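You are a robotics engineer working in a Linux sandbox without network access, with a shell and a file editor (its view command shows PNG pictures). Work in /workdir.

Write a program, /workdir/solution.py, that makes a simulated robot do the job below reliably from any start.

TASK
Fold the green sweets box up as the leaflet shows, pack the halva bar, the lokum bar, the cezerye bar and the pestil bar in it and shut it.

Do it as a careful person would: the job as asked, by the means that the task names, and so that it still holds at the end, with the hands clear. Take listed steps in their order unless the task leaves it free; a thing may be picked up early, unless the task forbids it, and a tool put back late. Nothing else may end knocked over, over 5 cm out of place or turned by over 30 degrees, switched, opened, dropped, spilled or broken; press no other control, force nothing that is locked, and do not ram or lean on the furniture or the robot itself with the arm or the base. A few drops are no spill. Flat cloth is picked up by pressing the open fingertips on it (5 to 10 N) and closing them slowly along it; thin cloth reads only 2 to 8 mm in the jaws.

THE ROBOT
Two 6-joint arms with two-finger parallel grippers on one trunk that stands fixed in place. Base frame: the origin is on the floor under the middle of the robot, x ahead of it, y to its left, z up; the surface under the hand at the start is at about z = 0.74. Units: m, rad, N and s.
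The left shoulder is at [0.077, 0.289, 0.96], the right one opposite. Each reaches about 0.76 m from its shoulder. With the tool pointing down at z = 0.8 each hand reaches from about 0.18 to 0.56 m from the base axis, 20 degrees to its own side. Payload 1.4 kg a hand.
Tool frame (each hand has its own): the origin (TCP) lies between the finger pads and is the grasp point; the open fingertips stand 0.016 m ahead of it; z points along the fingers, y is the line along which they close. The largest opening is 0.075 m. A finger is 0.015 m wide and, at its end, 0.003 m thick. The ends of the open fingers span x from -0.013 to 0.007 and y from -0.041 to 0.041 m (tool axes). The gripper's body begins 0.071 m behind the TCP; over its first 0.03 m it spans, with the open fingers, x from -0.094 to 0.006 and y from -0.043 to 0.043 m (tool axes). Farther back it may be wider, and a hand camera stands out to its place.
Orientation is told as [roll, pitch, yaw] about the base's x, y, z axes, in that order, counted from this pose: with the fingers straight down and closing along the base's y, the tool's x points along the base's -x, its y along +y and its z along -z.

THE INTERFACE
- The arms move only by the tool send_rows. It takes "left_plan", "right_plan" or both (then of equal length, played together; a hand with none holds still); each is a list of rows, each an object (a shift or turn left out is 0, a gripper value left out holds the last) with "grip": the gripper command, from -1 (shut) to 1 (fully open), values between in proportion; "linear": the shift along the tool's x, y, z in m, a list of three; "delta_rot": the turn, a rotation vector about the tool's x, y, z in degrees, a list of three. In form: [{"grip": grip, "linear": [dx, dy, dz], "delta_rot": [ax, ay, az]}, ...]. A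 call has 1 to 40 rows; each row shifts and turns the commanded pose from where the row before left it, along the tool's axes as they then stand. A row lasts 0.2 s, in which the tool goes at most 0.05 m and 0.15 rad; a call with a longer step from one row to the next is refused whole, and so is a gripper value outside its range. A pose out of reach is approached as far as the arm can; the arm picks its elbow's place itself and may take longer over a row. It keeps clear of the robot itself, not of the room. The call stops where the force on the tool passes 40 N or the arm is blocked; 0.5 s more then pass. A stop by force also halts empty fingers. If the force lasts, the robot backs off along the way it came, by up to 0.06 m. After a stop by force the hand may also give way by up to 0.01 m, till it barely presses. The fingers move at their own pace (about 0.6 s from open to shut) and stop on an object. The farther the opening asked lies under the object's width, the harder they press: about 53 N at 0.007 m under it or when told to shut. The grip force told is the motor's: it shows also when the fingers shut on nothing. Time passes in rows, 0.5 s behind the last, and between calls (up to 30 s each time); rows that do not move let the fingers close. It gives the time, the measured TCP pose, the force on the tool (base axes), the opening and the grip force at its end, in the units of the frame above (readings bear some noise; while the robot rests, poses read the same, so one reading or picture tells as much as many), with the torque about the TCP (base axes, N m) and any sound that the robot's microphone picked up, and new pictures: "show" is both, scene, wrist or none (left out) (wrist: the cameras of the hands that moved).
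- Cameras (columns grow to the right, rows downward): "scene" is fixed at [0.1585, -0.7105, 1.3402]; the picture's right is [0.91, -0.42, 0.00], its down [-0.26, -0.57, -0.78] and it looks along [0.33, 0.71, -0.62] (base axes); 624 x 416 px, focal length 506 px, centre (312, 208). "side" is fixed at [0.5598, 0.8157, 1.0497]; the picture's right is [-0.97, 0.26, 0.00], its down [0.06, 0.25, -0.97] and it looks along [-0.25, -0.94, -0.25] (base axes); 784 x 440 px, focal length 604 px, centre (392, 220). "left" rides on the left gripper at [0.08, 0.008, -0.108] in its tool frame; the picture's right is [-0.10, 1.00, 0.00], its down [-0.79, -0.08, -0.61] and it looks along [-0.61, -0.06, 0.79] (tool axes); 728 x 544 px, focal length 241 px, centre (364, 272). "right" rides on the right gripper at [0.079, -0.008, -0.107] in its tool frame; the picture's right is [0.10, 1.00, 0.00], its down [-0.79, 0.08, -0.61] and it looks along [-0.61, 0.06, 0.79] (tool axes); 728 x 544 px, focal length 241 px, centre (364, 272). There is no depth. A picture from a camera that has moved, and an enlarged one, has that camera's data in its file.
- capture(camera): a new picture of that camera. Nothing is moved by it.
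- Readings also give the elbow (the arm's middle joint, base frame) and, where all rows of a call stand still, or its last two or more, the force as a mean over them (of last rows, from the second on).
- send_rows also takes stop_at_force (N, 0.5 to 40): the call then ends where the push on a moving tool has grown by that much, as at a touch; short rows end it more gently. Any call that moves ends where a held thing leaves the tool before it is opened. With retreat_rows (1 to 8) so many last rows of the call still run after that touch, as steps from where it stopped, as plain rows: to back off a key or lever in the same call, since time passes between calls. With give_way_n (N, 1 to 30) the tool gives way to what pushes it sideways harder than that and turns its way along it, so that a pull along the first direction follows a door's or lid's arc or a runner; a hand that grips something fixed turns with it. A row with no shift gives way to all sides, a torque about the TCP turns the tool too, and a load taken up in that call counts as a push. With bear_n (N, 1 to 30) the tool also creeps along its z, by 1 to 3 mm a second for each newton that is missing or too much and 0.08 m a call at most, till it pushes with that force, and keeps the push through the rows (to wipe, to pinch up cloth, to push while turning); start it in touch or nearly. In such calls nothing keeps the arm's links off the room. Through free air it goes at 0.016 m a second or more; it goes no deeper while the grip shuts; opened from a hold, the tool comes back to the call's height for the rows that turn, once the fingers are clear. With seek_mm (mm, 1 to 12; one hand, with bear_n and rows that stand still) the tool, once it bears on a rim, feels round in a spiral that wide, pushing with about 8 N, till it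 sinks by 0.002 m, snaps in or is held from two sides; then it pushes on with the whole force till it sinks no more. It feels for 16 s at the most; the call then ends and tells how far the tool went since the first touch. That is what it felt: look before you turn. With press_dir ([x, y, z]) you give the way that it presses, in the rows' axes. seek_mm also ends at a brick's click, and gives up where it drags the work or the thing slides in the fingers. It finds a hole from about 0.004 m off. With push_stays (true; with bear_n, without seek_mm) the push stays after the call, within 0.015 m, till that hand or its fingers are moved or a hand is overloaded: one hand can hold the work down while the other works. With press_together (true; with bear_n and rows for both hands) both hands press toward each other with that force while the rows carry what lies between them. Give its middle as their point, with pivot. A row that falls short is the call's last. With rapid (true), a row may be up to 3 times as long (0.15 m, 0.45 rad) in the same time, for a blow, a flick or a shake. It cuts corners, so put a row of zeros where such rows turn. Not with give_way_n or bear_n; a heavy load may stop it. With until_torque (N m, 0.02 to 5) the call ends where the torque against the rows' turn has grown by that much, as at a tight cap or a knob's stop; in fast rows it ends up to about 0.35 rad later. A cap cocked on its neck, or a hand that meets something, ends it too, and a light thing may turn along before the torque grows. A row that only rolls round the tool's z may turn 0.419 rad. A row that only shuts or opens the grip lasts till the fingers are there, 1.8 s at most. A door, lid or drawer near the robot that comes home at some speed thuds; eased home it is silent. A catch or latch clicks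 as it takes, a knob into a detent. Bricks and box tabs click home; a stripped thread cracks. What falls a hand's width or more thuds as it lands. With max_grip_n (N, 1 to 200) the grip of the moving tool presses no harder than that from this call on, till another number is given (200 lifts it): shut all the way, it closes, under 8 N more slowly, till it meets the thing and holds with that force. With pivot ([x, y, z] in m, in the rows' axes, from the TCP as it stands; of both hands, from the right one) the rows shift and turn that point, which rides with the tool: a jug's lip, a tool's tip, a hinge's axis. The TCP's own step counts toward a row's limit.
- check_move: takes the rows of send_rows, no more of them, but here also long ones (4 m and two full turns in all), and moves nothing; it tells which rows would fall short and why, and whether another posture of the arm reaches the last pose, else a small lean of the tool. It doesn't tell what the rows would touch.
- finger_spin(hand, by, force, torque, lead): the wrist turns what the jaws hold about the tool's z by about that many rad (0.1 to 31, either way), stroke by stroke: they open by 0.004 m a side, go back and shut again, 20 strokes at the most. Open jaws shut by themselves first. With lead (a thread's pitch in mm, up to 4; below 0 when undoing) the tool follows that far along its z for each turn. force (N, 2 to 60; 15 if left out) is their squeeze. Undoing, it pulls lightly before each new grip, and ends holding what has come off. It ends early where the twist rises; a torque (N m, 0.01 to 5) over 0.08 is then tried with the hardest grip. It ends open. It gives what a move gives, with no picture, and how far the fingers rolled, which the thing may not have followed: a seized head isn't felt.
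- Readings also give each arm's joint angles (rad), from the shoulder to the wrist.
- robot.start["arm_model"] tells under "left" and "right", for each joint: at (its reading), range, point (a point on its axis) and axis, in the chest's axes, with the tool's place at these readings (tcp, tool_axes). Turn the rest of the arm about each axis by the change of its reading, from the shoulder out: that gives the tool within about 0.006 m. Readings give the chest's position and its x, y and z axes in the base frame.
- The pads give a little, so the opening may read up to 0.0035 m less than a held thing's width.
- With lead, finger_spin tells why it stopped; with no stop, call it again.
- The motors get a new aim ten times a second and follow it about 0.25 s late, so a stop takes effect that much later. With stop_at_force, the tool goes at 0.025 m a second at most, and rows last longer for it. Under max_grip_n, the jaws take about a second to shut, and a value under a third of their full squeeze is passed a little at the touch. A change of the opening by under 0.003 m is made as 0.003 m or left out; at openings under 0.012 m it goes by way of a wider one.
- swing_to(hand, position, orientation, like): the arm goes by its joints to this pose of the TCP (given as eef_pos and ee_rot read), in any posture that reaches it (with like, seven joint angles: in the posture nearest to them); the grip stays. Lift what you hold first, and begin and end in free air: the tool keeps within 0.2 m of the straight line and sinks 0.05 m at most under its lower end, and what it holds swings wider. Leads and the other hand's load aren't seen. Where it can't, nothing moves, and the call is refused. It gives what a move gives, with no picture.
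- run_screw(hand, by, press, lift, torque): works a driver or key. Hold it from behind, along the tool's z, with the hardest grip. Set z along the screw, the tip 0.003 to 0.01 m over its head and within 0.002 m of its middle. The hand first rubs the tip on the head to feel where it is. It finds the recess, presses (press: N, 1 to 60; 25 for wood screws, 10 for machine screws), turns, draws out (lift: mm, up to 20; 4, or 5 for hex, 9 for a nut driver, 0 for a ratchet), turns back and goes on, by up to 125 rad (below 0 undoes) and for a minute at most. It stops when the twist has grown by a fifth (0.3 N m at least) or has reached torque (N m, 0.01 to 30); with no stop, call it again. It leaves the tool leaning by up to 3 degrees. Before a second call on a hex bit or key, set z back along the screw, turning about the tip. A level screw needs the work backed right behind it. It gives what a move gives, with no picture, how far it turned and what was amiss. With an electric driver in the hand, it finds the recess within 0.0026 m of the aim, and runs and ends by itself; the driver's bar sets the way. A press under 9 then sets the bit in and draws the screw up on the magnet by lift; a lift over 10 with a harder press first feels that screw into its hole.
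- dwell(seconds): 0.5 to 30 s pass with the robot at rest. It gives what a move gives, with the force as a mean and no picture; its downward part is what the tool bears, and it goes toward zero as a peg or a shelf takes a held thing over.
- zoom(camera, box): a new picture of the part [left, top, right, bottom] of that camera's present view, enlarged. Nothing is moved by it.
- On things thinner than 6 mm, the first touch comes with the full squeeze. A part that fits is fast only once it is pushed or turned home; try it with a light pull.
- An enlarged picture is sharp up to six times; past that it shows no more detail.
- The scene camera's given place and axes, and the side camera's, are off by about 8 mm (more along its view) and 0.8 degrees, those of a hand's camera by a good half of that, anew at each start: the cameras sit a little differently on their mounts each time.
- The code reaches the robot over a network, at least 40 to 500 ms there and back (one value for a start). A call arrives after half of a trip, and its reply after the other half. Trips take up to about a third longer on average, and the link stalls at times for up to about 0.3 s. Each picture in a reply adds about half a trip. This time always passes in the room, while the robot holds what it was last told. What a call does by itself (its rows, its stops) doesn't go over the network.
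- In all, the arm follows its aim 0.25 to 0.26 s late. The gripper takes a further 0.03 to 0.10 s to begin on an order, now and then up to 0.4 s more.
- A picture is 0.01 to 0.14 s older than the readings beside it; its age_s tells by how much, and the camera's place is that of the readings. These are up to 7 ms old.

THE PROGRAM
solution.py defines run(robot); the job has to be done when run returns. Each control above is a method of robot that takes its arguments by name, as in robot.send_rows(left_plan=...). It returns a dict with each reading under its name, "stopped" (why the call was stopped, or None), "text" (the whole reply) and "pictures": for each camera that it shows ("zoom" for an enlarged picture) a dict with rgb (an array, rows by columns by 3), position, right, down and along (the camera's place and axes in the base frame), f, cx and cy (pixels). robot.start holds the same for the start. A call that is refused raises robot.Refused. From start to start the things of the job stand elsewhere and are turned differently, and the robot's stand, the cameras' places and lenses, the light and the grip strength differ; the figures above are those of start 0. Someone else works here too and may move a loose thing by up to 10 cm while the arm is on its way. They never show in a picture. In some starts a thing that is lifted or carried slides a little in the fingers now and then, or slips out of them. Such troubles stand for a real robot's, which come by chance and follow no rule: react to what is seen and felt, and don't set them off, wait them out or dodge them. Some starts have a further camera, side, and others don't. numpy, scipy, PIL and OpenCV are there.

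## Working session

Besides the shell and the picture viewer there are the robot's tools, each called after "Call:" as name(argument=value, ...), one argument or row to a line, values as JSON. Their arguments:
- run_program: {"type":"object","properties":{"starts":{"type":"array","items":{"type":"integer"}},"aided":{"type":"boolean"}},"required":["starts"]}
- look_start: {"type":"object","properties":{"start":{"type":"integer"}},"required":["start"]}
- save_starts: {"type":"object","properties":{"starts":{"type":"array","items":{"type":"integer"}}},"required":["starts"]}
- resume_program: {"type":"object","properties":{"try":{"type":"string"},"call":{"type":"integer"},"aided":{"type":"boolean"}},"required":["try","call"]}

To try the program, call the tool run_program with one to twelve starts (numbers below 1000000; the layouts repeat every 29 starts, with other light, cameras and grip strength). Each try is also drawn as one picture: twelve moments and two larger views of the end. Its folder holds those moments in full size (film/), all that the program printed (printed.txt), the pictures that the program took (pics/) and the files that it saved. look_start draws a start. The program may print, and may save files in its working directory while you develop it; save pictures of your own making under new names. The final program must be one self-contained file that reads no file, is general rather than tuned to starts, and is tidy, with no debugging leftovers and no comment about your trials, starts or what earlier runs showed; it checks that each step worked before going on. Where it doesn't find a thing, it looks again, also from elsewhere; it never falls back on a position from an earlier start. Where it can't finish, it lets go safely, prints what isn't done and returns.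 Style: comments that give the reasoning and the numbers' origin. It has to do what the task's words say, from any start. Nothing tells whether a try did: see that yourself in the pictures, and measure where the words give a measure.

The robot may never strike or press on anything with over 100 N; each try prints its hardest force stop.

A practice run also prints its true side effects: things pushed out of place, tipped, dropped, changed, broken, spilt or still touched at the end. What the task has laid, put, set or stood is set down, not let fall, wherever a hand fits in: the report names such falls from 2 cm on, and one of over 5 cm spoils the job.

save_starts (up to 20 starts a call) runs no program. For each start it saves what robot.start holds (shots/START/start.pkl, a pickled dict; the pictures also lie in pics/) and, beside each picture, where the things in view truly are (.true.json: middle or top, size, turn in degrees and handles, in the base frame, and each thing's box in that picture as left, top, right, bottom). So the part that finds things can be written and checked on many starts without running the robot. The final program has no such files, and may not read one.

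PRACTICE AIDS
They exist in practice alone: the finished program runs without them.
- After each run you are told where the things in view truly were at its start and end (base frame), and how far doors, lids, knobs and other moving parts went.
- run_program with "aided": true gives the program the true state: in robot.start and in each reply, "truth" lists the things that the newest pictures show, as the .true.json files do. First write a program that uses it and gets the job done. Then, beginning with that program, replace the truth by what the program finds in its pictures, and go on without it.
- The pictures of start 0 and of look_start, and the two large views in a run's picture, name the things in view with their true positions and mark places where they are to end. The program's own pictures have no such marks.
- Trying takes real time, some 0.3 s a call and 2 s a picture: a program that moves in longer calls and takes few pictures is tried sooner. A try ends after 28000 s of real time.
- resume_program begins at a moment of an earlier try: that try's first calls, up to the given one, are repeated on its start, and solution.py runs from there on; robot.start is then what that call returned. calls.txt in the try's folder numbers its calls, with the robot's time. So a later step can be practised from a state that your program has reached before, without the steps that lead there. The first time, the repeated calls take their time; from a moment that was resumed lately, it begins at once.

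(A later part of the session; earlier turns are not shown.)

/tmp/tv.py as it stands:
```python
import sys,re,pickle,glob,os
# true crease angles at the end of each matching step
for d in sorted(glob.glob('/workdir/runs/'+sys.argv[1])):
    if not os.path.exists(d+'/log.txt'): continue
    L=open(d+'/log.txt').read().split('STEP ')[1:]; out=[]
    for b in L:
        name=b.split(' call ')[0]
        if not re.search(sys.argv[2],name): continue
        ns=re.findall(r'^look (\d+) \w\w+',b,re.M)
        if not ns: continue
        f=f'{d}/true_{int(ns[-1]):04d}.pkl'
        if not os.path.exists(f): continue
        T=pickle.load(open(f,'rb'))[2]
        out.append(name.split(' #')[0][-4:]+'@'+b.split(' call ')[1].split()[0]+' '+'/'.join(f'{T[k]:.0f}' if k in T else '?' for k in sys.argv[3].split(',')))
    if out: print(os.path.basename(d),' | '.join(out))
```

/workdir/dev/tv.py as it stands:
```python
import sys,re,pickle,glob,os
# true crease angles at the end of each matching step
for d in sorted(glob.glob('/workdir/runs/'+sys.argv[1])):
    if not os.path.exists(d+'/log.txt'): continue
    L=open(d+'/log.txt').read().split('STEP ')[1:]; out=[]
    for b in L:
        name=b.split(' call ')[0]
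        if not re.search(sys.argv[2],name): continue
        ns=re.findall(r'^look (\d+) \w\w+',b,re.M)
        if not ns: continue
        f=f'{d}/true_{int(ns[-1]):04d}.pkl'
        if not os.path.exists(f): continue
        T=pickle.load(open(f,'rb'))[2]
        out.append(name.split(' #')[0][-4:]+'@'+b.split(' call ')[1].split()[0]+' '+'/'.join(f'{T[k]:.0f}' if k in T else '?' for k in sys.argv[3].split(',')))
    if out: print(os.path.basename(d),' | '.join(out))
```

```bash
cd /workdir; cat dev/plan.py dev/eye.py dev/base.py dev/dbg.py dev/x.py; cat dev/full.py dev/e56.py
```

```text
# ---------------------------------------------------------------- choosing poses and ways
class Trouble(Exception):
    """A step that can't be done as planned."""

def other(h):
    return HANDS[h == 'left']

def panel_blocks(box):
    """A thin block for each panel that stands off the table."""
    out = {}
    for name, R, t in zip(NAMES, *box.frames()):
        ring = PANELS[name]['outline']
        lo, hi = ring.min(0), ring.max(0)
        if (ring @ R[2, :2] + t[2]).max() > box.pos[2] + 0.003:
            out[name] = t + R[:, :2] @ (lo + hi) / 2, R, np.r_[(hi - lo) / 2, CARD / 2]
    return out

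def shape_of(W, h, keys=None):
    """The balls of an arm at these keys, or as it stands: true centres, commanded centres and radii."""
    hand, true, told = W.hands[h], [], []
    for s in keys or [hand.key()]:
        p, R = map(np.array, zip((s.p, s.R), hand.told(s.p, s.R, s.push) if keys else hand.chain.fk(hand.cmd)))
        c, r = arm_balls(p, R, hand.chain.ik(p, R)[2], s.opening, hand.load)
        true.append(c[0]), told.append(c[1])
    return np.array(true), np.array(told), r
NOBODY = [], [], None

def eased(x):
    return np.minimum(x, 1 + 0.1 * (np.minimum(x, 4) - 1))

DEPTH = np.r_[TIP[2] - hand_balls(0)[:, 2], [1] * (len(NO_LOAD) + ARM_BALLS)]     # of each ball behind the fingertips
MARGIN = np.clip(0.003 + 0.1 * DEPTH, 0, 0.012)                  # grows from the tips, whose place is known best
SOME = (DEPTH > 0.06) | (np.arange(len(DEPTH)) % 3 == 0)

def clearance(c, r, blocks, touching=(), table=True):
    """For each pose, the least gap of its balls from the table and the blocks, in margins."""
    depth = DEPTH[:len(r)]
    gap = np.where((depth > 0.02) & table, c[..., 2] - r - TABLE - CARD, 1)
    low, high = c.min((0, 1)) - 0.09, c.max((0, 1)) + 0.09
    for name, b in blocks.items():
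        size = np.abs(b[1]) @ b[2]
        if np.all(b[0] + size > low) and np.all(b[0] - size < high):
            gap = np.minimum(gap, np.where(depth > 0.045 if name in touching else True, block_gap(c, r, b), 1))
    return eased((gap / MARGIN[:len(r)]).min(1))

def ease(W, h, p, R, opening, box=None, mate=None, touching=(), floor=-1.0, push=0.0):
    """How well each pose suits: 1 and more is roomy, under 0 it is out of reach or meets something.
    The fingers may meet the panels and things named in `touching`; poses under `floor` aren't worked out further."""
    hand = W.hands[h]
    mate = shape_of(W, other(h)) if mate is None else mate
    trunk = {name: b for name, b in TRUNK.items() if name != h}
    score = np.full(len(p), 2.0)
    # The true pose must clear the room; the commanded one, which the robot checks itself, must clear the robot.
    for told in (0, 1):
        k = np.flatnonzero(score > floor)
        pk, Rk = hand.told(p[k], R[k], np.broadcast_to(push, (len(p), 6))[k]) if told else (p[k], R[k])
        _, room, joints = hand.chain.ik(pk, Rk)
        score[k] = np.minimum(score[k], eased((room + 0.02) / 0.05 if told else (room - 0.03) / 0.2))
        m = score[k] > floor
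        if not m.any():
            break
        k, (c, r) = k[m], arm_balls(pk[m], Rk[m], joints[m], opening, hand.load)
        if told:
            score[k] = np.minimum(score[k], clearance(c, r + 0.004, trunk, table=False))
        else:
            score[k] = np.minimum(score[k], clearance(c, r, {**trunk, **W.things, **panel_blocks(box or W.box)}, touching))
        for one in mate[told]:
            m = score[k] > floor
            if m.any():
                gap = ball_gap(c[m][:, SOME], r[SOME], one[None, SOME], mate[2][SOME])
                score[k[m]] = np.minimum(score[k[m]], eased((gap - 0.005 * told) / 0.012))
    return score

JOINT_REACH = np.array([1, 1, 1, 0.7, 0.6, 0.35])   # how far a joint's turn moves the hand, roughly
def dense(qs, step=0.025):
    out = [qs[0][None]]
    for a, b in zip(qs, qs[1:]):
        n = int(np.max(np.abs(b - a) * JOINT_REACH) / step) + 1
        out.append(a + (b - a) * np.arange(1, n + 1)[:, None] / n)
    return np.concatenate(out)

def find_way(W, h, goal, opening, mate=None):
    """Joint waypoints from where the hand is to a pose, or None: the shortest clear way over a lazily checked roadmap."""
    hand = W.hands[h]
    chain, start = hand.chain, hand.true(hand.aim)
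    ends = np.array([chain.ik(*start)[0], chain.ik(*goal)[0]])
    def worth(qs):
        return ease(W, h, *chain.fk(qs), opening, mate=mate)
    at_ends = worth(ends)
    def clear(qs):
        # Near its two ends the way need not be better than they are.
        away = np.abs((qs[:, None] - ends) * JOINT_REACH).max(2)
        return worth(qs) >= np.minimum(0.9, (at_ends - 0.25 + 6 * away).min(1))
    if at_ends[1] < -0.5:
        return None
    if clear(dense(ends)).all():
        return ends
    nodes = [ends]
    for p, R in (start, goal):
        back = RNG.uniform(0.01, 0.14, (50, 1)) * (RNG.uniform(0, 1, (50, 1)) * (UP + R[:, 2]) - R[:, 2] + RNG.normal(0, 0.25, (50, 3)))
        nodes.append(chain.ik(p + back, np.tile(R, (50, 1, 1)))[0])
    u = RNG.uniform(0, 1, (200, 1))
    nodes.append(u * ends[0] + (1 - u) * ends[1] + RNG.normal(0, 1, (200, 6)) * [0.35, 0.3, 0.3, 0.25, 0.25, 0.4] + [-0.15, -0.2, 0, 0, 0, 0])
    nodes = np.concatenate(nodes)
    nodes = np.r_[ends, nodes[2:][clear(nodes[2:]) & np.all((nodes[2:] > chain.lo) & (nodes[2:] < chain.hi), 1)]]
    # Long hops are dear, as they are less likely to be clear.
    length = np.linalg.norm((nodes[:, None] - nodes) * JOINT_REACH, axis=2) ** 1.3 + 0.05
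    checked = set()
    for _ in range(150):
        dist, before = dijkstra(length, indices=0, return_predecessors=True)
        if np.isinf(dist[1]):
            break
        way = [1]
        while way[-1]:
            way.append(before[way[-1]])
        for a, b in zip(way, way[1:]):
            if (a, b) not in checked:
                if not clear(dense(nodes[[a, b]])).all():
                    length[a, b] = length[b, a] = 0
                    break
                checked.add((a, b))
        else:
            return nodes[way[::-1]]
    return None

def follow_way(W, h, way, opening):
    hand = W.hands[h]
    qs = dense(way, 0.08)[1:]
    before = hand.q.copy()
    if abs(opening - hand.opening) > 0.002 and hand.load is NO_LOAD:
        W.play({}, {h: opening})
    if not W.play({h: hand.follow(list(zip(*hand.chain.fk(qs))), np.zeros((len(qs), 6)))}, rest=3):
        raise Trouble('the way was blocked')
    if np.linalg.norm(hand.tip() - hand.key(hand.aim).p - hand.key(hand.aim).R @ TIP) > 0.018:
        # So far off in free air, the robot's commanded pose isn't the one kept here.
        note('RESYNC', h, mm(hand.tip() - hand.key(hand.aim).p - hand.key(hand.aim).R @ TIP))
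        hand.cmd = hand.command(hand.q, hand.sense, 0)
    else:
        hand.learn(before)

def travel(W, h, goal, opening):
    """Go to a pose through free air; the other hand makes room if it must."""
    let_go(W, h)
    way = find_way(W, h, goal, opening)
    if way is None:
        park(W, other(h), shape_of(W, h, [Key(*goal, opening)]))
        way = find_way(W, h, goal, opening)
    if way is None:
        raise Trouble('no clear way')
    follow_way(W, h, way, opening)

def move(W, h, keys, step=0.008, chunk=3, **options):
    """Straight lines through the keys. Where the hand has no load it goes a few rows at a time, making up for its lag."""
    hand = W.hands[h]
    a, rows = hand.key(hand.aim), []
    for b in keys:
        if b.box and W.hands[other(h)].holds:
            b = b.following(W.box)
        part = between((a.p, a.R), (b.p, b.R), step=step, least=int(abs(b.ask - a.ask) / 0.02) + 1)
        for j, pose in enumerate(part):
            u = (j + 1) / len(part)
            rows.append((pose, a.push + u * (b.push - a.push), a.ask + u * (b.ask - a.ask) if b.ask and a.ask else b.ask))
        a = b
    while rows:
        free = not np.any(rows[0][1])
        n = next((i for i, row in enumerate(rows) if np.any(row[1]) == free or free and i == chunk), len(rows))
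        (poses, pushes, widths), rows, before = zip(*rows[:n]), rows[n:], hand.q
        learns = free and not np.any(hand.push)
        if not W.play({h: hand.follow(poses, pushes)}, {h: widths}, rest=1, **options):
            return False
        if learns:
            hand.learn(before)
    return True

def drive(W, h, keys, most=9.0, keep=False, snaps=False, **options):
    """Go through keys that push a panel, adding as much force as it takes to keep up with them. A finger that runs
    ahead has slipped off, unless the panel `snaps`: then it goes on from where it has got to."""
    hand, behind = W.hands[h], 0.0
    extra = hand.extra * keep
    def lag(key):
        return (key.following(W.box) if W.hands[other(h)].holds else key).p + key.R @ TIP - hand.tip()
    for key in keys:
        if behind < -0.008 and lag(key) @ key.into < 0 and key is not keys[-1]:
            continue
        for _ in range(5):
            # A panel's edge is as much lower as the finger lags, and the tip must stay under it.
            step = key.plus(extra + 0.01 * UP)
            step.p = key.p - UP * np.clip(behind, 0, 0.008) * key.rise
            hand.aim = hand.q
            if not move(W, h, [step], **options) and not W.slipped:
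                return False
            behind = lag(step) @ key.into
            if behind < -0.016 and not snaps:
                return False
            # The force that would make up most of the lag if the panel gave way; more would set the hand swinging.
            J = hand.chain.jac(hand.q)[2][:3]
            extra = (extra + np.linalg.solve(J / STIFF @ J.T + np.eye(3) / 350, lag(step))) * (behind > -0.008)
            extra -= min(extra @ key.into, 0) * key.into
            hardest = np.linalg.norm(extra) > most
            extra = hand.extra = extra * most / max(most, np.linalg.norm(extra))
            if behind < 0.0035 or hardest:
                break
    return True

def settle(W, h, key, within=0.0015):
    """Repeat a key until the fingertips are there."""
    for _ in range(3):
        if np.linalg.norm(W.hands[h].tip() - key.p - key.R @ TIP) < within:
            break
        move(W, h, [key])

def let_go(W, h):
    """Take a pressing hand off the card: straight up, or it drags the box along."""
    hand = W.hands[h]
    if hand.holds:
        p, R = hand.true(hand.aim)
        hand.holds = None
        move(W, h, [Key(p + d, R, hand.opening) for d in (0.002 * UP, 0.008 * UP, 0.012 * UP - 0.015 * R[:, 2])])
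        W.loosen(0.002, 1)

def leaning(lean, toward, spin):
    """Tool axes with the hand leaning by `lean` toward the bearing `toward`, camera first at bearing `spin` (degrees)."""
    lean, toward, spin = np.broadcast_arrays(*map(np.radians, (lean, toward, spin)))
    axis = np.stack([-np.sin(toward), np.cos(toward), 0 * toward], -1)
    return rv(axis * lean[..., None]) @ rv((spin - np.pi)[..., None] * UP) @ R0

def grid(*ranges):
    return [g.ravel() for g in np.meshgrid(*ranges, indexing='ij')]

def lowest_corner(R, opening=0.0):
    """The point of the fingertips that meets a level surface first."""
    down = -R[..., 2, :]
    return np.stack([0.0005 + 0.0055 * np.clip(down[..., 0] * 10, -1, 1), (opening / 2 + 0.0023) * np.clip(down[..., 1] * 10, -1, 1), 0 * down[..., 0] + TIP[2]], -1)

def park(W, h, mate=NOBODY):
    """Take a hand out of the way, on its own side and clear of where the other will be (`mate`)."""
    let_go(W, h)
    s, opening = 1 if h == 'left' else -1, W.hands[h].opening
    for x, y, z in ((0.30, 0.30, 0.93), (0.30, 0.40, 0.95), (0.26, 0.48, 0.97), (0.32, 0.24, 1.0)):
        p, R = np.array([x, s * y, z]), leaning(15, 180 + s * (y - 0.36) * 300, 180 + s * (y - 0.36) * 300)
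        way = find_way(W, h, (p, R), opening) if ease(W, h, p[None], R[None], opening, mate=mate)[0] > 1 else None
        if way is not None:
            return follow_way(W, h, way, opening)
    raise Trouble('no way back')

# ---------------------------------------------------------------- where each hand's camera sits
def _finger_outline():
    """Points (tool axes, y from the pad) round the end of a finger, as its own camera sees it."""
    line = np.array([(-18.5, 0, 0.2), (-9.1, 0, 10.2), (-5.3, 0, 15.5), (5.5, 0, 15.7), (6, 2.7, 15.3), (6, 6.9, -9.5), (6, 11, -19.5)]) / 1000
    parts = [(a + u * (b - a), b - a) for a, b, n in zip(line, line[1:], (6, 4, 8, 4, 16, 6)) for u in (np.arange(n) + 0.5) / n]
    return map(np.array, zip(*parts))
OUTLINE, OUTLINE_DIR = _finger_outline()

def pick(image, uv):
    uv = uv.astype(np.float32)
    return cv2.remap(image, uv[..., 0], uv[..., 1], cv2.INTER_LINEAR, borderMode=cv2.BORDER_REPLICATE)

def find_eye(hand, pic):
    """The camera's place on the hand that makes both fingertips match the picture, and the worse tip's match (0 to 1)."""
    v = View(pic)
    v.pos, v.R = hand.mount
    rgb = cv2.GaussianBlur(v.rgb.astype(np.float32), (0, 0), 0.7)
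    fingers = []
    for s in (-1, 1):
        P = (OUTLINE + [0, hand.width / 2, 0]) * [1, s, 1]
        t = v.project(P + 0.01 * OUTLINE_DIR * [1, s, 1])[0] - v.project(P)[0]
        inside = np.array([(-0.012, s * (hand.width / 2 + y), -0.025) for y in np.linspace(-0.004, 0.016, 15)])
        colours = pick(rgb, v.project(inside[None])[0])[0]
        d = np.log((rgb + 12) / (np.median(colours[np.argsort(np.ptp(colours, axis=1))[:7]], 0) + 12))
        # The finger is dark grey: whatever has a colour, or is much brighter, isn't finger.
        other_colour = np.tanh(3 * np.ptp(d, axis=2) + 0.7 * np.maximum(d.mean(2) - 0.2, 0))
        fingers.append((P, s * np.c_[t[:, 1], -t[:, 0]] / np.linalg.norm(t, axis=1, keepdims=True), other_colour))
    shift = np.zeros(3)
    for span, count in ((0.012, 19), (0.002, 9), (0.002, 9), (0.0005, 7)):
        coarse = span > 0.01
        shifts = shift + (np.array(grid(*[np.linspace(-span, span, count)] * 3)).T * [1, 1, 2]) @ v.R.T
        gap = v.f * (0.009 if coarse else 0.003)
        scores = []
        for P, normal, image in fingers:
            uv = v.project(P - shifts[:, None])[0]
            step = pick(image if coarse else rgb, uv + gap * normal) - pick(image if coarse else rgb, uv - gap * normal)
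            scores.append((step if coarse else np.sqrt(np.linalg.norm(step, axis=-1))).mean(1))
        k = np.argmax(scores[0] + scores[1])
        shift, match = shifts[k], min(s[k] for s in scores) if coarse else match
    return v.pos + shift, match
import numpy as np, cv2, time, pickle, itertools, re, copy
from collections import Counter
from functools import partial
from types import SimpleNamespace
from scipy.spatial.transform import Rotation as Rot
from scipy.sparse.csgraph import dijkstra
RNG = np.random.default_rng(0)
R0=np.diag([-1.,1.,-1.])
def rot_of(rpy): return Rot.from_euler('xyz',rpy).as_matrix()@R0
def rpy_of(R): return Rot.from_matrix(R@R0).as_euler('xyz')
def rv(v): return Rot.from_rotvec(v).as_matrix()
def lg(R): return Rot.from_matrix(R).as_rotvec()
def Rz(d): return rv([0,0,np.radians(d)])
def Ry(d): return rv([0,np.radians(d),0])
def Rx(d): return rv([np.radians(d),0,0])
def apply(R, v): return (R @ np.asarray(v)[..., None])[..., 0]
TRUE={'front wall':'front','wall top':'top','inner wall':'inner','back wall':'back','lid':'lid','lid flap':'flap','left side':'side-','right side':'side+','left front ear':'fear-','right front ear':'fear+','left back ear':'bear-','right back ear':'bear+','left lid wing':'wing-','right lid wing':'wing+'}
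def true_box(truth,prev=None):
    T={t['name']:t for t in truth}
    b=T['green sweets box']; ang=dict(prev.ang) if prev else {}
    for n,t in T.items():
        if n[17:] in TRUE: ang[TRUE[n[17:]]]=t['now']
    B=Box([*b['centre'][:2],0.7415],Rz(b['yaw']),ang); B.tilt=b.get('tilt'); B.z=b['centre'][2]
    B.known=[TRUE[n[17:]] for n in T if n[17:] in TRUE]
    return B
def draw(box,view,name=None,extra=None,up=1):
    im=cv2.resize(view.rgb[:,:,::-1].copy(),None,fx=up,fy=up,interpolation=cv2.INTER_CUBIC)
    e=visible_edges(view,box.frames())
    off,w=find_edges(view,e,0.002)
    for uv,ww,o,sc in zip(e['uv'],w,off,e['scale']):
        cv2.circle(im,tuple(np.round(((uv+0.5)*up-0.5)*16).astype(int).tolist()),16,(0,255,255) if ww>0 and abs(o)<max(1,0.001*sc) else (0,0,255),-1,cv2.LINE_AA,4)
    for P in (extra if extra is not None else []):
        uv=view.project(P)[0]; cv2.circle(im,tuple(np.round(((uv+0.5)*up-0.5)*16).astype(int).tolist()),32,(255,0,255),-1,cv2.LINE_AA,4)
    if name: cv2.imwrite(name,im)
    return im
def loadpic(f):
    import json
    p=json.load(open(f[:-4]+'.json')); p['rgb']=cv2.imread(f)[:,:,::-1].copy(); return p
LOG=open('log.txt','w')
def note(*a):
    print(*a,file=LOG,flush=True)
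def mm(v,k=1): return np.round(np.asarray(v)*1000,k).tolist()
np.set_printoptions(suppress=True,linewidth=200)
class Counted:
    """dev: counts calls, keeps the truth of the last pictures"""
    def __init__(s,r,n=0): s.r,s.n,s.start,s.Refused,s.replies=r,n,r.start,r.Refused,[]
    def __getattr__(s,k):
        def f(**kw):
            s.n+=1; r=getattr(s.r,k)(**kw)
            s.latest=r
            if k=='capture': s.replies=s.replies[-5:]+[(s.n,kw['camera'],r)]
            return r
        return f
def freeze(W):
    d={k:v for k,v in W.__dict__.items() if k not in('robot','hands','fixed','box','last','play')}; d['rng']=RNG.bit_generator.state
    d['box']=(W.box.pos,W.box.R,W.box.ang); d['fixed']={c:(v.pos,v.R,v.f,v.c,v.size) for c,v in W.fixed.items()}
    d['hands']={h:{**H.__dict__,'chain':H.chain.__dict__} for h,H in W.hands.items()}
    return copy.deepcopy(d)
def thaw(d,robot=None):
    d=copy.deepcopy(d)
    def mk(cls,dd):
        o=cls.__new__(cls); o.__dict__.update(dd); return o
    W=mk(World,d); W.robot=robot; W.last=getattr(robot,'start',None); W.box=Box(*d['box'])
    W.fixed={c:mk(View,dict(pos=v[0],R=v[1],f=v[2],c=v[3],size=v[4],_feat=None)) for c,v in d['fixed'].items()}
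    W.hands={h:mk(Hand,{'extra':np.zeros(3),**H,'chain':mk(Chain,H['chain'])}) for h,H in d['hands'].items()}
    W.cameras=[*HANDS,*W.fixed]; W.__dict__.update({**dict(free=set(),clicks=0,packed={},tries=Counter(),whim=0.0,slipped=False),**W.__dict__})
    return W
def save(W,tag):
    pickle.dump((freeze(W),W.robot.n),open(f'state_{W.robot.n:04d}.pkl','wb')); note('STEP',tag,'call',W.robot.n,'t',round(W.last['t']),'real',round(time.time()-T0),'cpu',round(time.process_time()))
T0=time.time()
def begun(W,name):
    if W.robot: save(W,f'{name} #{W.tries[name]}')
def peek(W):
    if not W.robot: return
    T=known_truth([W.robot.capture(camera=c) for c in W.fixed])
    if T is not None: note('  PEEK',W.robot.n,' '.join(f'{k} {T.ang[k]:.0f}' for k in HINGES if k in T.known and k[1:4]!='ear'),T.tilt)
TR=open('trace.pkl','wb')
_took=World.took
def took(W,r):
    _took(W,r); T=known_truth([r])
    pickle.dump(dict(n=W.robot.n,t=r['t'],box=(W.box.pos,W.box.R),true=None if T is None else (T.pos,T.R,{k:T.ang[k] for k in T.known},T.tilt),
        hands={h:dict(pose=H.true(),aim=H.true(H.aim),push=H.push,width=H.width,force=H.force,grip=r[h+'_grip_force']) for h,H in W.hands.items()}),TR); TR.flush()
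    return r
World.took=took
def load(robot,path):
    d,n=pickle.load(open(path,'rb'))
    if 'rng' in d: RNG.bit_generator.state=d['rng']
    return thaw(d,Counted(robot,n))
def known_truth(replies):
    T=None; kn=set()
    for r in replies:
        if 'truth' in r:
            try: T=true_box(r['truth'],T); kn|=set(T.known)
            except KeyError: pass
    if T is not None: T.known=kn
    return T
_look=look
def look(W,cameras,tries=({},)):
    pickle.dump((freeze(W),list(cameras),list(tries)),open(f'look_{W.robot.n+1:04d}.pkl','wb'))
    return _look(W,cameras,tries)
def looked(W,views,best):
    rs=W.robot.replies[-len(views):]; T=known_truth([r[2] for r in rs]); b=W.box
    head='look',rs[0][0],''.join(v.camera[0] for v in views),f'{best.good.sum()}/{best.seen.sum()}'
    if T is None: note(*head,mm(b.pos,0),round(b.yaw),' '.join(f'{k} {v:.0f}' for k,v in b.ang.items() if abs(v)>1.5 and len(views)>1))
    else:
        note(*head,'off',mm(b.pos-T.pos,0),round((b.yaw-T.yaw+180)%360-180),' '.join(f'{k} {b.ang[k]:.0f}/{T.ang[k]:.0f}' for k in HINGES if k in T.known and abs(b.ang[k]-T.ang[k])>3))
        pickle.dump((T.pos,T.R,{k:T.ang[k] for k in T.known}),open(f'true_{rs[0][0]:04d}.pkl','wb'))
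NS=[0]; TRACE=[0]; BRIEF=[0]
def trace(W,h,keys,every=1,**options):
    H=W.hands[h]
    for n in range(0,len(keys),every):
        ok=_move(W,h,keys[n:n+every],**options); G=W.last[h+'_grip_force']
        r=W.robot.zoom(camera=h,box=[164,120,564,420]); cv2.imwrite(f's_{NS[0]:03d}.png',r['pictures']['zoom']['rgb'][:,:,::-1]); NS[0]+=1
        T=known_truth([r]); p,R=H.true(); pa,Ra=H.true(H.aim)
        tips=[np.round(W.box.local(p+R@(TIP+[0,s*H.width/2,0])),1).tolist() for s in(-1,1)]
        if NS[0]%TRACE[0]==0: note(' s',NS[0]-1,h[0],*np.round(tips).tolist()[:1+(H.width>0.002)],f'w{H.width*1000:.0f}','lag',np.round((pa+Ra@TIP-p-R@TIP)@W.box.R*1000).tolist(),'P',np.round(H.push[:3]@W.box.R).tolist(),
             '' if T is None else ' '.join(f'{k} {T.ang[k]:.0f}' for k in HINGES if k in T.known and abs(T.ang[k]-W.box.ang[k])>2)+f' {mm((T.pos-W.box.pos)[:2]@W.box.R[:2,:2],0)} {T.tilt}')
        if not ok and not W.slipped: break
    return ok
_move=move
def move(W,h,keys,**options):
    return trace(W,h,keys,**options) if TRACE[0] else _move(W,h,keys,**options)
def run(robot):
    try: run2(robot)
    except Exception:
        import traceback; note(''.join(l for l in traceback.format_exc().splitlines(True) if '^^' not in l)[-700:])
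MOST_TRIES=6
def run2(robot):
    W=World(Counted(robot))
    try:
        survey(W); work(W); note('DONE')
    except Trouble as e: note('GIVE UP',e)
    clear_hands(W); save(W,'end'); peek(W); print(dict(W.tries))
def state_for(robot,cands):
    """dev: the saved state whose time is that of the resumed moment"""
    for d,c in cands:
        log=open(f'/workdir/runs/{d}/log.txt').read()
        t=int(re.search(rf'call {c} t (\d+)',log)[1])
        W=load(robot,f'/workdir/runs/{d}/state_{c:04d}.pkl')
        if all(np.linalg.norm(W.hands[h].p_read-robot.start[h+'_eef_pos'])<0.002 for h in HANDS): return W,d,c
    raise Exception('no state')
MOST_TRIES=4
def steps_until(W,stop,most):
    for _ in range(most):
        step=next_step(W)
        if step is None: return note('DONE')
        name,action=step
        if stop(name): return
        W.whim=0.05*W.tries[name]; W.tries[name]+=1; begun(W,name)
        try: action()
        except Trouble as e:
            note('TROUBLE',e); clear_hands(W); W.loosen(0.006,2,5); observe(W)
def run2(robot):
    W,d,c=state_for(robot,[('086_start1',1366),('086_start7',520),('086_start14',655),('086_start12',1327)])
    if c==520:
        W.tries['roll']=0
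        steps_until(W,lambda n:n not in('roll','seat'),3)
    elif c==655:
        for n in range(1):
            TRACE[0]=1; scoop(W,'wing+'); TRACE[0]=0
    else:
        W.tries['shut']=0
        steps_until(W,lambda n:False,2); clear_hands(W); W.robot.dwell(seconds=10); peek(W)
    save(W,'end')
```

```bash
cd /workdir; diff dev_old_0410/job.py dev/job.py; diff dev_old_0410/fold.py dev/fold.py; ls runs | tail -30; df -h /workdir | tail -1
```

```text
75,78c75,80
<     # The front's cut edge is two creases away from the finger that presses, and these share the bend.
<     shares, rise = ({'top': 0.55, 'inner': 0.45}, 62) if name == 'inner' else ({name: 1}, 52)
<     perform(W, scoop_stroke(W.box, shares, name, *EDGES[name], rise), max_grip_n=16)
<     observe(W, *[{n: W.box.ang[n] + share * kept for n, share in shares.items()} for kept in (17, 0, 8, 28)])
---
>     # A crease softens once it has been bent, so of two in a row the one that gives first takes the larger share from then on.
>     # The tabs clear the floor only if that is the inner wall's; so there the finger stands on that crease and keeps the other flat.
>     span, rise = (0.0405, max(39 - W.box.ang[name], 33)) if name == 'inner' else (0.066, 52)
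>     again = W.whim > 0
>     perform(W, scoop_stroke(W.box, name, *EDGES[name], span, rise, 29 if again else 25, RNG.random() < 0.5), max_grip_n=22 if again else 16)
>     observe(W, *[{name: W.box.ang[name] + kept} for kept in (14, 0, 7, 24)])
105c107
<         return dict(zip(ROLL, (a, start[1] + 0.55 * give, start[2] + 0.45 * give)))
---
>         return dict(zip(ROLL, (a, start[1] + 0.3 * give, start[2] + 0.7 * give)))
107c109
<     back = [state(80), state(65), state(50), dict(zip(ROLL, (45, start[1] + 5, start[2])))]
---
>     back = [state(80), state(65), state(50), dict(zip(ROLL, (45, start[1], start[2] + 5)))]
109c111
<     observe(W, *[dict(zip(ROLL, (front, start[1] + top, start[2]))) for front in (42, 28, 14, 0) for top in (18, 3)])
---
>     observe(W, *[dict(zip(ROLL, (front, max(start[1], top), max(start[2], inner)))) for front in (38, 24, 10) for top, inner in ((9, 36), (7, 52), (38, 0))])
112c114
< SPRUNG = [dict(zip(ROLL, a)) for a in ((51, 48, 55), (51, 50, 35), (46, 38, 15), (42, 33, 4), (55, 65, 65), (70, 70, 75))]
---
> SPRUNG = [dict(zip(ROLL, a)) for a in ((51, 25, 68), (46, 12, 50), (52, 56, 45), (42, 10, 35), (46, 38, 15), (70, 60, 90))]
114c116
<     h, _, steps = approach(W, roll_stroke(W.box), REAR, max_grip_n=25)
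---
>     h, _, steps = approach(W, roll_stroke(W.box, min(30 + 60 * W.whim, 36)), REAR, max_grip_n=25)
121c123
<                 move(W, h, [key], max_grip_n=key.grip or 25)
---
>                 move(W, h, [key], max_grip_n=key.grip or min(25 + 300 * W.whim, 50))
355c357
<         move(W, h, [down.off(0).plus(-f * UP) for f in (8, 13, 18, 12, 6, 1)])
---
>         move(W, h, [down.off(0).plus(-f * UP) for f in (3, 1)])
348,350c348,351
< def scoop_stroke(box, shares, name, edges, out, rise=42, press=25.0, span=0.066):
<     """One fingertip presses the card on the table, the other squeezes a panel's cut edge and lifts it by friction
<     as the hand tilts. `shares` tells how the bend spreads over the creases between the two."""
---
> def scoop_stroke(box, name, edges, out, span, rise, press=25.0, split=False):
>     """One fingertip presses the card on the table, the other, `span` away, squeezes a panel's cut edge and lifts it
>     by friction as the hand tilts."""
>     wide = span + 0.009
367,368c368,369
<         down = key(box, 0.15, 0.15, OPEN)
<         steps = [down.off(0.02 * UP), down.off(0.004 * UP), down, key(box, 0.5, 0.5, OPEN)] + [key(box, 0.5, 0.5) for _ in range(4)]
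---
>         down = key(box, 0.15, 0.15, wide)
>         steps = [down.off(0.02 * UP), down.off(0.004 * UP), down, key(box, 0.5, 0.5, wide)] + [key(box, 0.5, 0.5) for _ in range(4)]
370,371c371,372
<         for a in np.linspace(0, rise, int(rise / 5) + 1):
<             b = box.with_({n: box.ang[n] + share * a for n, share in shares.items()})
---
>         for n, a in enumerate(np.linspace(0, rise, int(rise / 5) + 1)):
>             b = box.with_({name: box.ang[name] + a})
373,374c374,376
<         rest = box.with_({n: max(keeps(b.ang[n]), box.ang[n]) for n in shares})
<         end = key(b, 0.3, 0, OPEN)
---
>             if split and n % 2: steps[-1].least = 0.001
>         rest = box.with_({name: max(keeps(b.ang[name]), box.ang[name])})
>         end = key(b, 0.3, 0, wide)
376c378
<     return Stroke(box, keys, 0.004 * np.abs(side) + 0.03 * j, (name, *shares))
---
>     return Stroke(box, keys, 0.004 * np.abs(side) + 0.03 * j, (name,))
084_start17
084_start23
084_start28
084_start7
085_start12
085_start23
085_start28
085_start7
086_start1
086_start12
086_start14
086_start17
086_start23
086_start28
086_start3
086_start7
087_start7
088_start1
089_start29
089_start31
089_start36
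089_start38
089_start39
089_start43
089_start46
089_start48
089_start51
089_start52
089_start55
089_start57
/dev/vda        252G  7.4G   74G  10% /
```

```bash
cd /workdir; python3 dev/tv.py '086*' '^(inner|front|roll|seat)' front,top,inner; echo; python3 dev/tv.py '087*' '^(inner|front|roll|seat)' front,top,inner; cat runs/087_start7/log.txt | head -40; cat dev/tr.py; cat dev/tr2.py
```

```text
086_start1 edge@503 -0/7/-0 | edge@520 -0/11/0 | ront@532 22/46/3 | ront@576 46/46/3 | roll@608 52/58/37 | roll@697 89/91/88
086_start12 edge@453 0/6/0 | edge@468 -0/11/1 | ront@480 16/38/3 | ront@524 41/42/4 | roll@567 52/57/51 | roll@667 89/92/87
086_start14 edge@397 -0/4/-0 | edge@410 -0/9/1 | ront@422 34/40/4 | roll@468 89/91/88
086_start17 edge@420 -0/8/-1 | edge@434 -0/12/-0 | ront@446 11/42/1 | ront@488 39/42/3 | roll@522 52/58/38 | roll@612 53/58/45 | roll@675 53/58/48 | roll@740 53/58/48
086_start23 edge@591 0/8/-0 | edge@605 0/12/0 | ront@617 37/39/4 | roll@660 52/57/42 | roll@752 53/57/52 | roll@817 53/54/52 | roll@879 53/54/52
086_start28 edge@514 -0/3/8 | ront@532 38/16/26 | roll@579 ?/?/? | roll@587 89/87/92
086_start3 edge@425 ?/0/-0 | edge@455 -0/3/5 | edge@469 -0/4/10 | ront@482 36/11/35 | roll@527 90/78/100
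086_start7 edge@440 -0/3/-1 | edge@453 -0/8/-1 | edge@465 -0/12/-1 | ront@477 40/38/2 | roll@520 52/58/34 | roll@584 53/58/45 | roll@648 53/53/54 | roll@731 53/52/56

087_start7 roll@520 52/55/38 | roll@569 53/55/43
STEP roll #1 call 520 t 924 real 1021 cpu 1
READY right 82 0.62
look 526 l 173/208 off [10.0, -2.0, 1.0] 0 top 25/38 inner 12/2
  SEARCH moved 0.82 0.82
look 529 r 161/196 off [8.0, 1.0, 1.0] 0 top 31/38 inner 7/2
CLICKS 0
  SCAN ('front', 'top', 'inner') [53. 54. 39.] [50. 91.  0.] 11 28
look 566 lrss 535/714 off [8.0, 0.0, 1.0] 0 top 94/55 inner -5/38
  now [420.0, -180.0] -3 front 51 top 94 inner -5 side+ 84 fear+ 84 bear+ 90 side- 85 fear- 90 bear- 88
STEP roll #2 call 569 t 996 real 1133 cpu 6
READY right 82 0.62
  SEARCH same 0.56 0.57
look 572 r 106/189 off [9.0, 0.0, 1.0] 0 top 93/55 inner -3/38
STOP stopped in row 2 (right hand): the held thing left the tool; the comma [[-1.5, 1.5, 4.0], [1.7, -2.0, 3.1]]
STOP stopped in row 2 (right hand): the held thing left the tool; the comma [[-0.7, 1.6, 3.6], [1.2, -1.8, 3.1]]
CLICKS 0
look 614 lrss 510/705 off [9.0, 0.0, 1.0] 0 top 51/55 inner 47/43 fear- 91/87
  now [421.0, -182.0] -3 front 54 top 51 inner 47 side+ 83 fear+ 84 bear+ 91 side- 85 fear- 91 bear- 88
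STEP end call 617 t 1067 real 1244 cpu 10
import sys,pickle,numpy as np
# tr.py dir first last hand creases [every]
d,a,b,h,names=sys.argv[1:6]; every=int(sys.argv[6]) if len(sys.argv)>6 else 1; f=open(f'/workdir/runs/{d}/trace.pkl','rb'); R=[]
while True:
    try: R.append(pickle.load(f))
    except EOFError: break
R=[r for r in R if int(a)<=r['n']<=int(b)]; h={'l':'left','r':'right'}[h]; T0=next((r['true'] for r in R if r['true']),None); TIP=np.array([0,0,0.016])
def s(v): return ','.join(str(int(round(x))) for x in v)
for i,r in enumerate(R[::every]):
    H=r['hands'][h]; p,Q=H['pose']; pa,Qa=H['aim']; bp,bR=r['box']; T=r['true']; tip=p+Q@TIP
    mv=(T[0]-T0[0]) if T else np.zeros(3)
    print(r['n'],'tip',s((tip-bp-mv)@bR*1000),'lag',s((pa+Qa@TIP-tip)@bR*1000),'P',s(H['push'][:3]@bR),f"w{H['width']*1000:.0f}" if H['width']>0.002 else '',
      ('| '+' '.join(f'{T[2][k]:.0f}' if k in T[2] else '?' for k in names.split(','))+' mv '+s((mv@bR*1000)[:2])+(f' tilt{T[3]}' if T[3] else '')) if T else '', 'z '+s(Q[:,2]@bR*10)+' x '+s(Q[:,0]@bR*10) if i%12==0 else '')
import sys,pickle,numpy as np
# tr2.py dir first last hand creases : both fingertips
d,a,b,h,names=sys.argv[1:6]; f=open(f'/workdir/runs/{d}/trace.pkl','rb'); R=[]
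while True:
    try: R.append(pickle.load(f))
    except EOFError: break
R=[r for r in R if int(a)<=r['n']<=int(b)]; h={'l':'left','r':'right'}[h]; TIP=np.array([0,0,0.016])
def s(v): return ','.join(str(int(round(x))) for x in v)
for i,r in enumerate(R):
    H=r['hands'][h]; p,Q=H['pose']; pa,Qa=H['aim']; bp,bR=r['box']; T=r['true']
    print(r['n'],*[s((p+Q@(TIP+[0,k*H['width']/2,0])-bp)@bR*1000) for k in(-1,1)],'lag',s((pa+Qa@TIP-p-Q@TIP)@bR*1000),'P',s(H['push'][:3]@bR),f"w{H['width']*1000:.0f} g{H.get('grip',0):.0f}",
      ('| '+' '.join(f'{T[2][k]:.0f}' if k in T[2] else '?' for k in names.split(','))+' off '+s(((bp-T[0])@bR*1000)[:2])) if T else '', 'z '+s(Q[:,2]@bR*10) if i==len(R)-1 else '')
```

```bash
cd /workdir; sed -n 1,110p dev/model.py
```

```text
# ---------------------------------------------------------------- the blank
CARD = 0.003
def _mirror(half):
    return half + [(-x, y) for x, y in reversed(half)]
def _panels():
    P = {}
    def add(name, parent, pivot, axis, outline):
        P[name] = dict(parent=parent, pivot=np.array([*pivot, 0.]) / 1000, axis=np.array([*axis, 0.]),
                       outline=np.array(outline, float) / 1000)
    add('base', None, (0, 0), (1, 0), _mirror([(96.5, -66.6), (96.5, -63.1), (96.5, 63.1), (96.5, 66.6)]))
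    add('front', 'base', (0, -66.6), (-1, 0), _mirror([(96.5, -66.6), (98, -73), (98, -111.5), (93.5, -111.5)]))
    add('top', 'front', (0, -111.5), (-1, 0), _mirror([(93.5, -111.5), (93.5, -118.3)]))
    add('inner', 'top', (0, -118.3), (-1, 0), _mirror([(93.5, -118.3), (90, -159.9), (70.7, -159.9), (68, -162.9), (38, -162.9), (35.2, -159.9)]))
    add('back', 'base', (0, 66.6), (1, 0), _mirror([(96.5, 66.6), (96.5, 111.5), (92.5, 111.5)]))
    add('lid', 'back', (0, 111.5), (1, 0), _mirror([(92.5, 111.5), (92.5, 118.4), (92.5, 227.4), (92.5, 234.5), (87.3, 234.5)]))
    add('flap', 'lid', (0, 234.5), (1, 0), _mirror([(87.3, 234.5), (75.5, 271)]))
    for tag, s in (('+', 1), ('-', -1)):
        def side(points):
            return [(s * x, y) for x, y in points]
        add('side' + tag, 'base', (s * 96.5, 0), (0, -s), side([(96.5, -63.1), (100.5, -63.1), (139.2, -63.1), (141.5, -63.1), (141.5, 63.1), (139.2, 63.1), (100.5, 63.1), (96.5, 63.1)]))
        add('fear' + tag, 'side' + tag, (0, -63.1), (-1, 0), side([(100.5, -63.1), (139.2, -63.1), (139.2, -100.8), (129.2, -120.6), (100.5, -120.6)]))
        add('bear' + tag, 'side' + tag, (0, 63.1), (1, 0), side([(100.5, 63.1), (139.2, 63.1), (139.2, 95.3), (129.7, 114.6), (100.5, 114.6)]))
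        add('wing' + tag, 'lid', (s * 91.8, 0), (0, -s), side([(92.5, 118.4), (99.5, 119.6), (106, 123.5), (114.7, 132.8), (121.6, 143), (129.1, 158), (129.1, 213), (92.5, 227.4)]))
    return P
PANELS = _panels()
NAMES = list(PANELS)
HINGES = NAMES[1:]
SLOTS = [np.array([(s * 35, -57.3), (s * 72, -57.3), (s * 72, -62.6), (s * 35, -62.6)]) / 1000 for s in (1, -1)]

def _edges(step=0.005):
    """Sample points on the outlines: panel, place, tangent, outward normal, cut (True) or crease."""
    rows = []
    rings = [(i, PANELS[n]['outline'], 1) for i, n in enumerate(NAMES)] + [(0, s, -1) for s in SLOTS]
    keys = [set() for _ in NAMES]
    for i, ring, _ in rings:
        for a, b in zip(ring, np.roll(ring, -1, 0)):
            keys[i].add(frozenset((tuple(a), tuple(b))))
    for i, ring, sense in rings:
        nxt = np.roll(ring, -1, 0)
        sense *= np.sign(np.sum(ring[:, 0] * nxt[:, 1] - ring[:, 1] * nxt[:, 0]))
        for a, b in zip(ring, nxt):
            length = np.linalg.norm(b - a)
            if length < 0.0055:
                continue
            t = (b - a) / length
            other = [j for j in range(len(NAMES)) if j != i and frozenset((tuple(a), tuple(b))) in keys[j]]
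            n = max(1, int(length / step))
            for u in (np.arange(n) + 0.5) / n:
                rows.append((i, *(a + u * (b - a)), *t, sense * t[1], -sense * t[0], other[0] if other else -1))
    rows = np.array(rows)
    z = np.zeros((len(rows), 1))
    return rows[:, 0].astype(int), np.c_[rows[:, 1:3], z], np.c_[rows[:, 3:5], z], np.c_[rows[:, 5:7], z], rows[:, 7].astype(int)
E_PANEL, E_POINT, E_TAN, E_OUT, E_OTHER = _edges()

def _label_map():
    lab = np.full((1000, 640), -1, np.int16)
    for i, n in enumerate(NAMES):
        cv2.fillPoly(lab, [np.round((PANELS[n]['outline'] + [0.16, 0.2]) * 2000 * 16).astype(np.int32)], i, shift=4)
    for s in SLOTS:
        cv2.fillPoly(lab, [np.round((s + [0.16, 0.2]) * 2000 * 16).astype(np.int32)], -1, shift=4)
    return lab
LABELS = _label_map()

def axis_turn(axis, angle):
    x, y, z = axis
    K = np.array([[0, -z, y], [z, 0, -x], [-y, x, 0]])
    return np.eye(3) + np.sin(angle) * K + (1 - np.cos(angle)) * K @ K

class Box:
    """Pose of the floor panel (its mid-plane) and the 14 crease angles in degrees."""
    def __init__(self, pos, R, angles=None):
        self.pos, self.R = np.array(pos, float), np.array(R, float)
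        self.ang = dict.fromkeys(HINGES, 0.0)
        self.ang.update(angles or {})
    def copy(self, **angles):
        return Box(self.pos, self.R, {**self.ang, **angles})
    def with_(self, angles):
        return Box(self.pos, self.R, {**self.ang, **angles})
    @property
    def yaw(self):
        return np.degrees(np.arctan2(self.R[1, 0], self.R[0, 0]))
    def frames(self):
        Rs, ts = [self.R], [self.pos]
        for n in HINGES:
            p = PANELS[n]
            j = NAMES.index(p['parent'])
            Q = axis_turn(p['axis'], np.radians(self.ang[n]))
            Rs.append(Rs[j] @ Q)
            ts.append(ts[j] + Rs[j] @ (p['pivot'] - Q @ p['pivot']))
        return np.array(Rs), np.array(ts)
    def at(self, x, y, z=0.0, panel='base'):
        """Base-frame place of a point given in mm in the flat blank's axes, riding on a panel."""
        Rs, ts = self.frames()
        i = NAMES.index(panel)
        return ts[i] + Rs[i] @ (np.array([x, y, z]) / 1000)
    def local(self, P):
        return (np.asarray(P) - self.pos) @ self.R * 1000

def first_hit(frames, eye, rays):
    """For rays from eye: the parameter and the panel of the nearest hit (inf and -1 for none)."""
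    best, who = np.full(len(rays), np.inf), np.full(len(rays), -1)
    for i, (R, t) in enumerate(zip(*frames)):
        o, d = (eye - t) @ R, rays @ R
        with np.errstate(divide='ignore', invalid='ignore'):
            s = np.nan_to_num(-o[2] / d[:, 2], nan=-1, posinf=-1, neginf=-1)
        ij = np.clip((o[:2] + s[:, None] * d[:, :2] + [0.16, 0.2]) * 2000 + 0.5, 0, [639, 999]).astype(int)
        hit = (LABELS[ij[:, 1], ij[:, 0]] == i) & (s > 0) & (s < best)
        best[hit], who[hit] = s[hit], i
    return best, who
```

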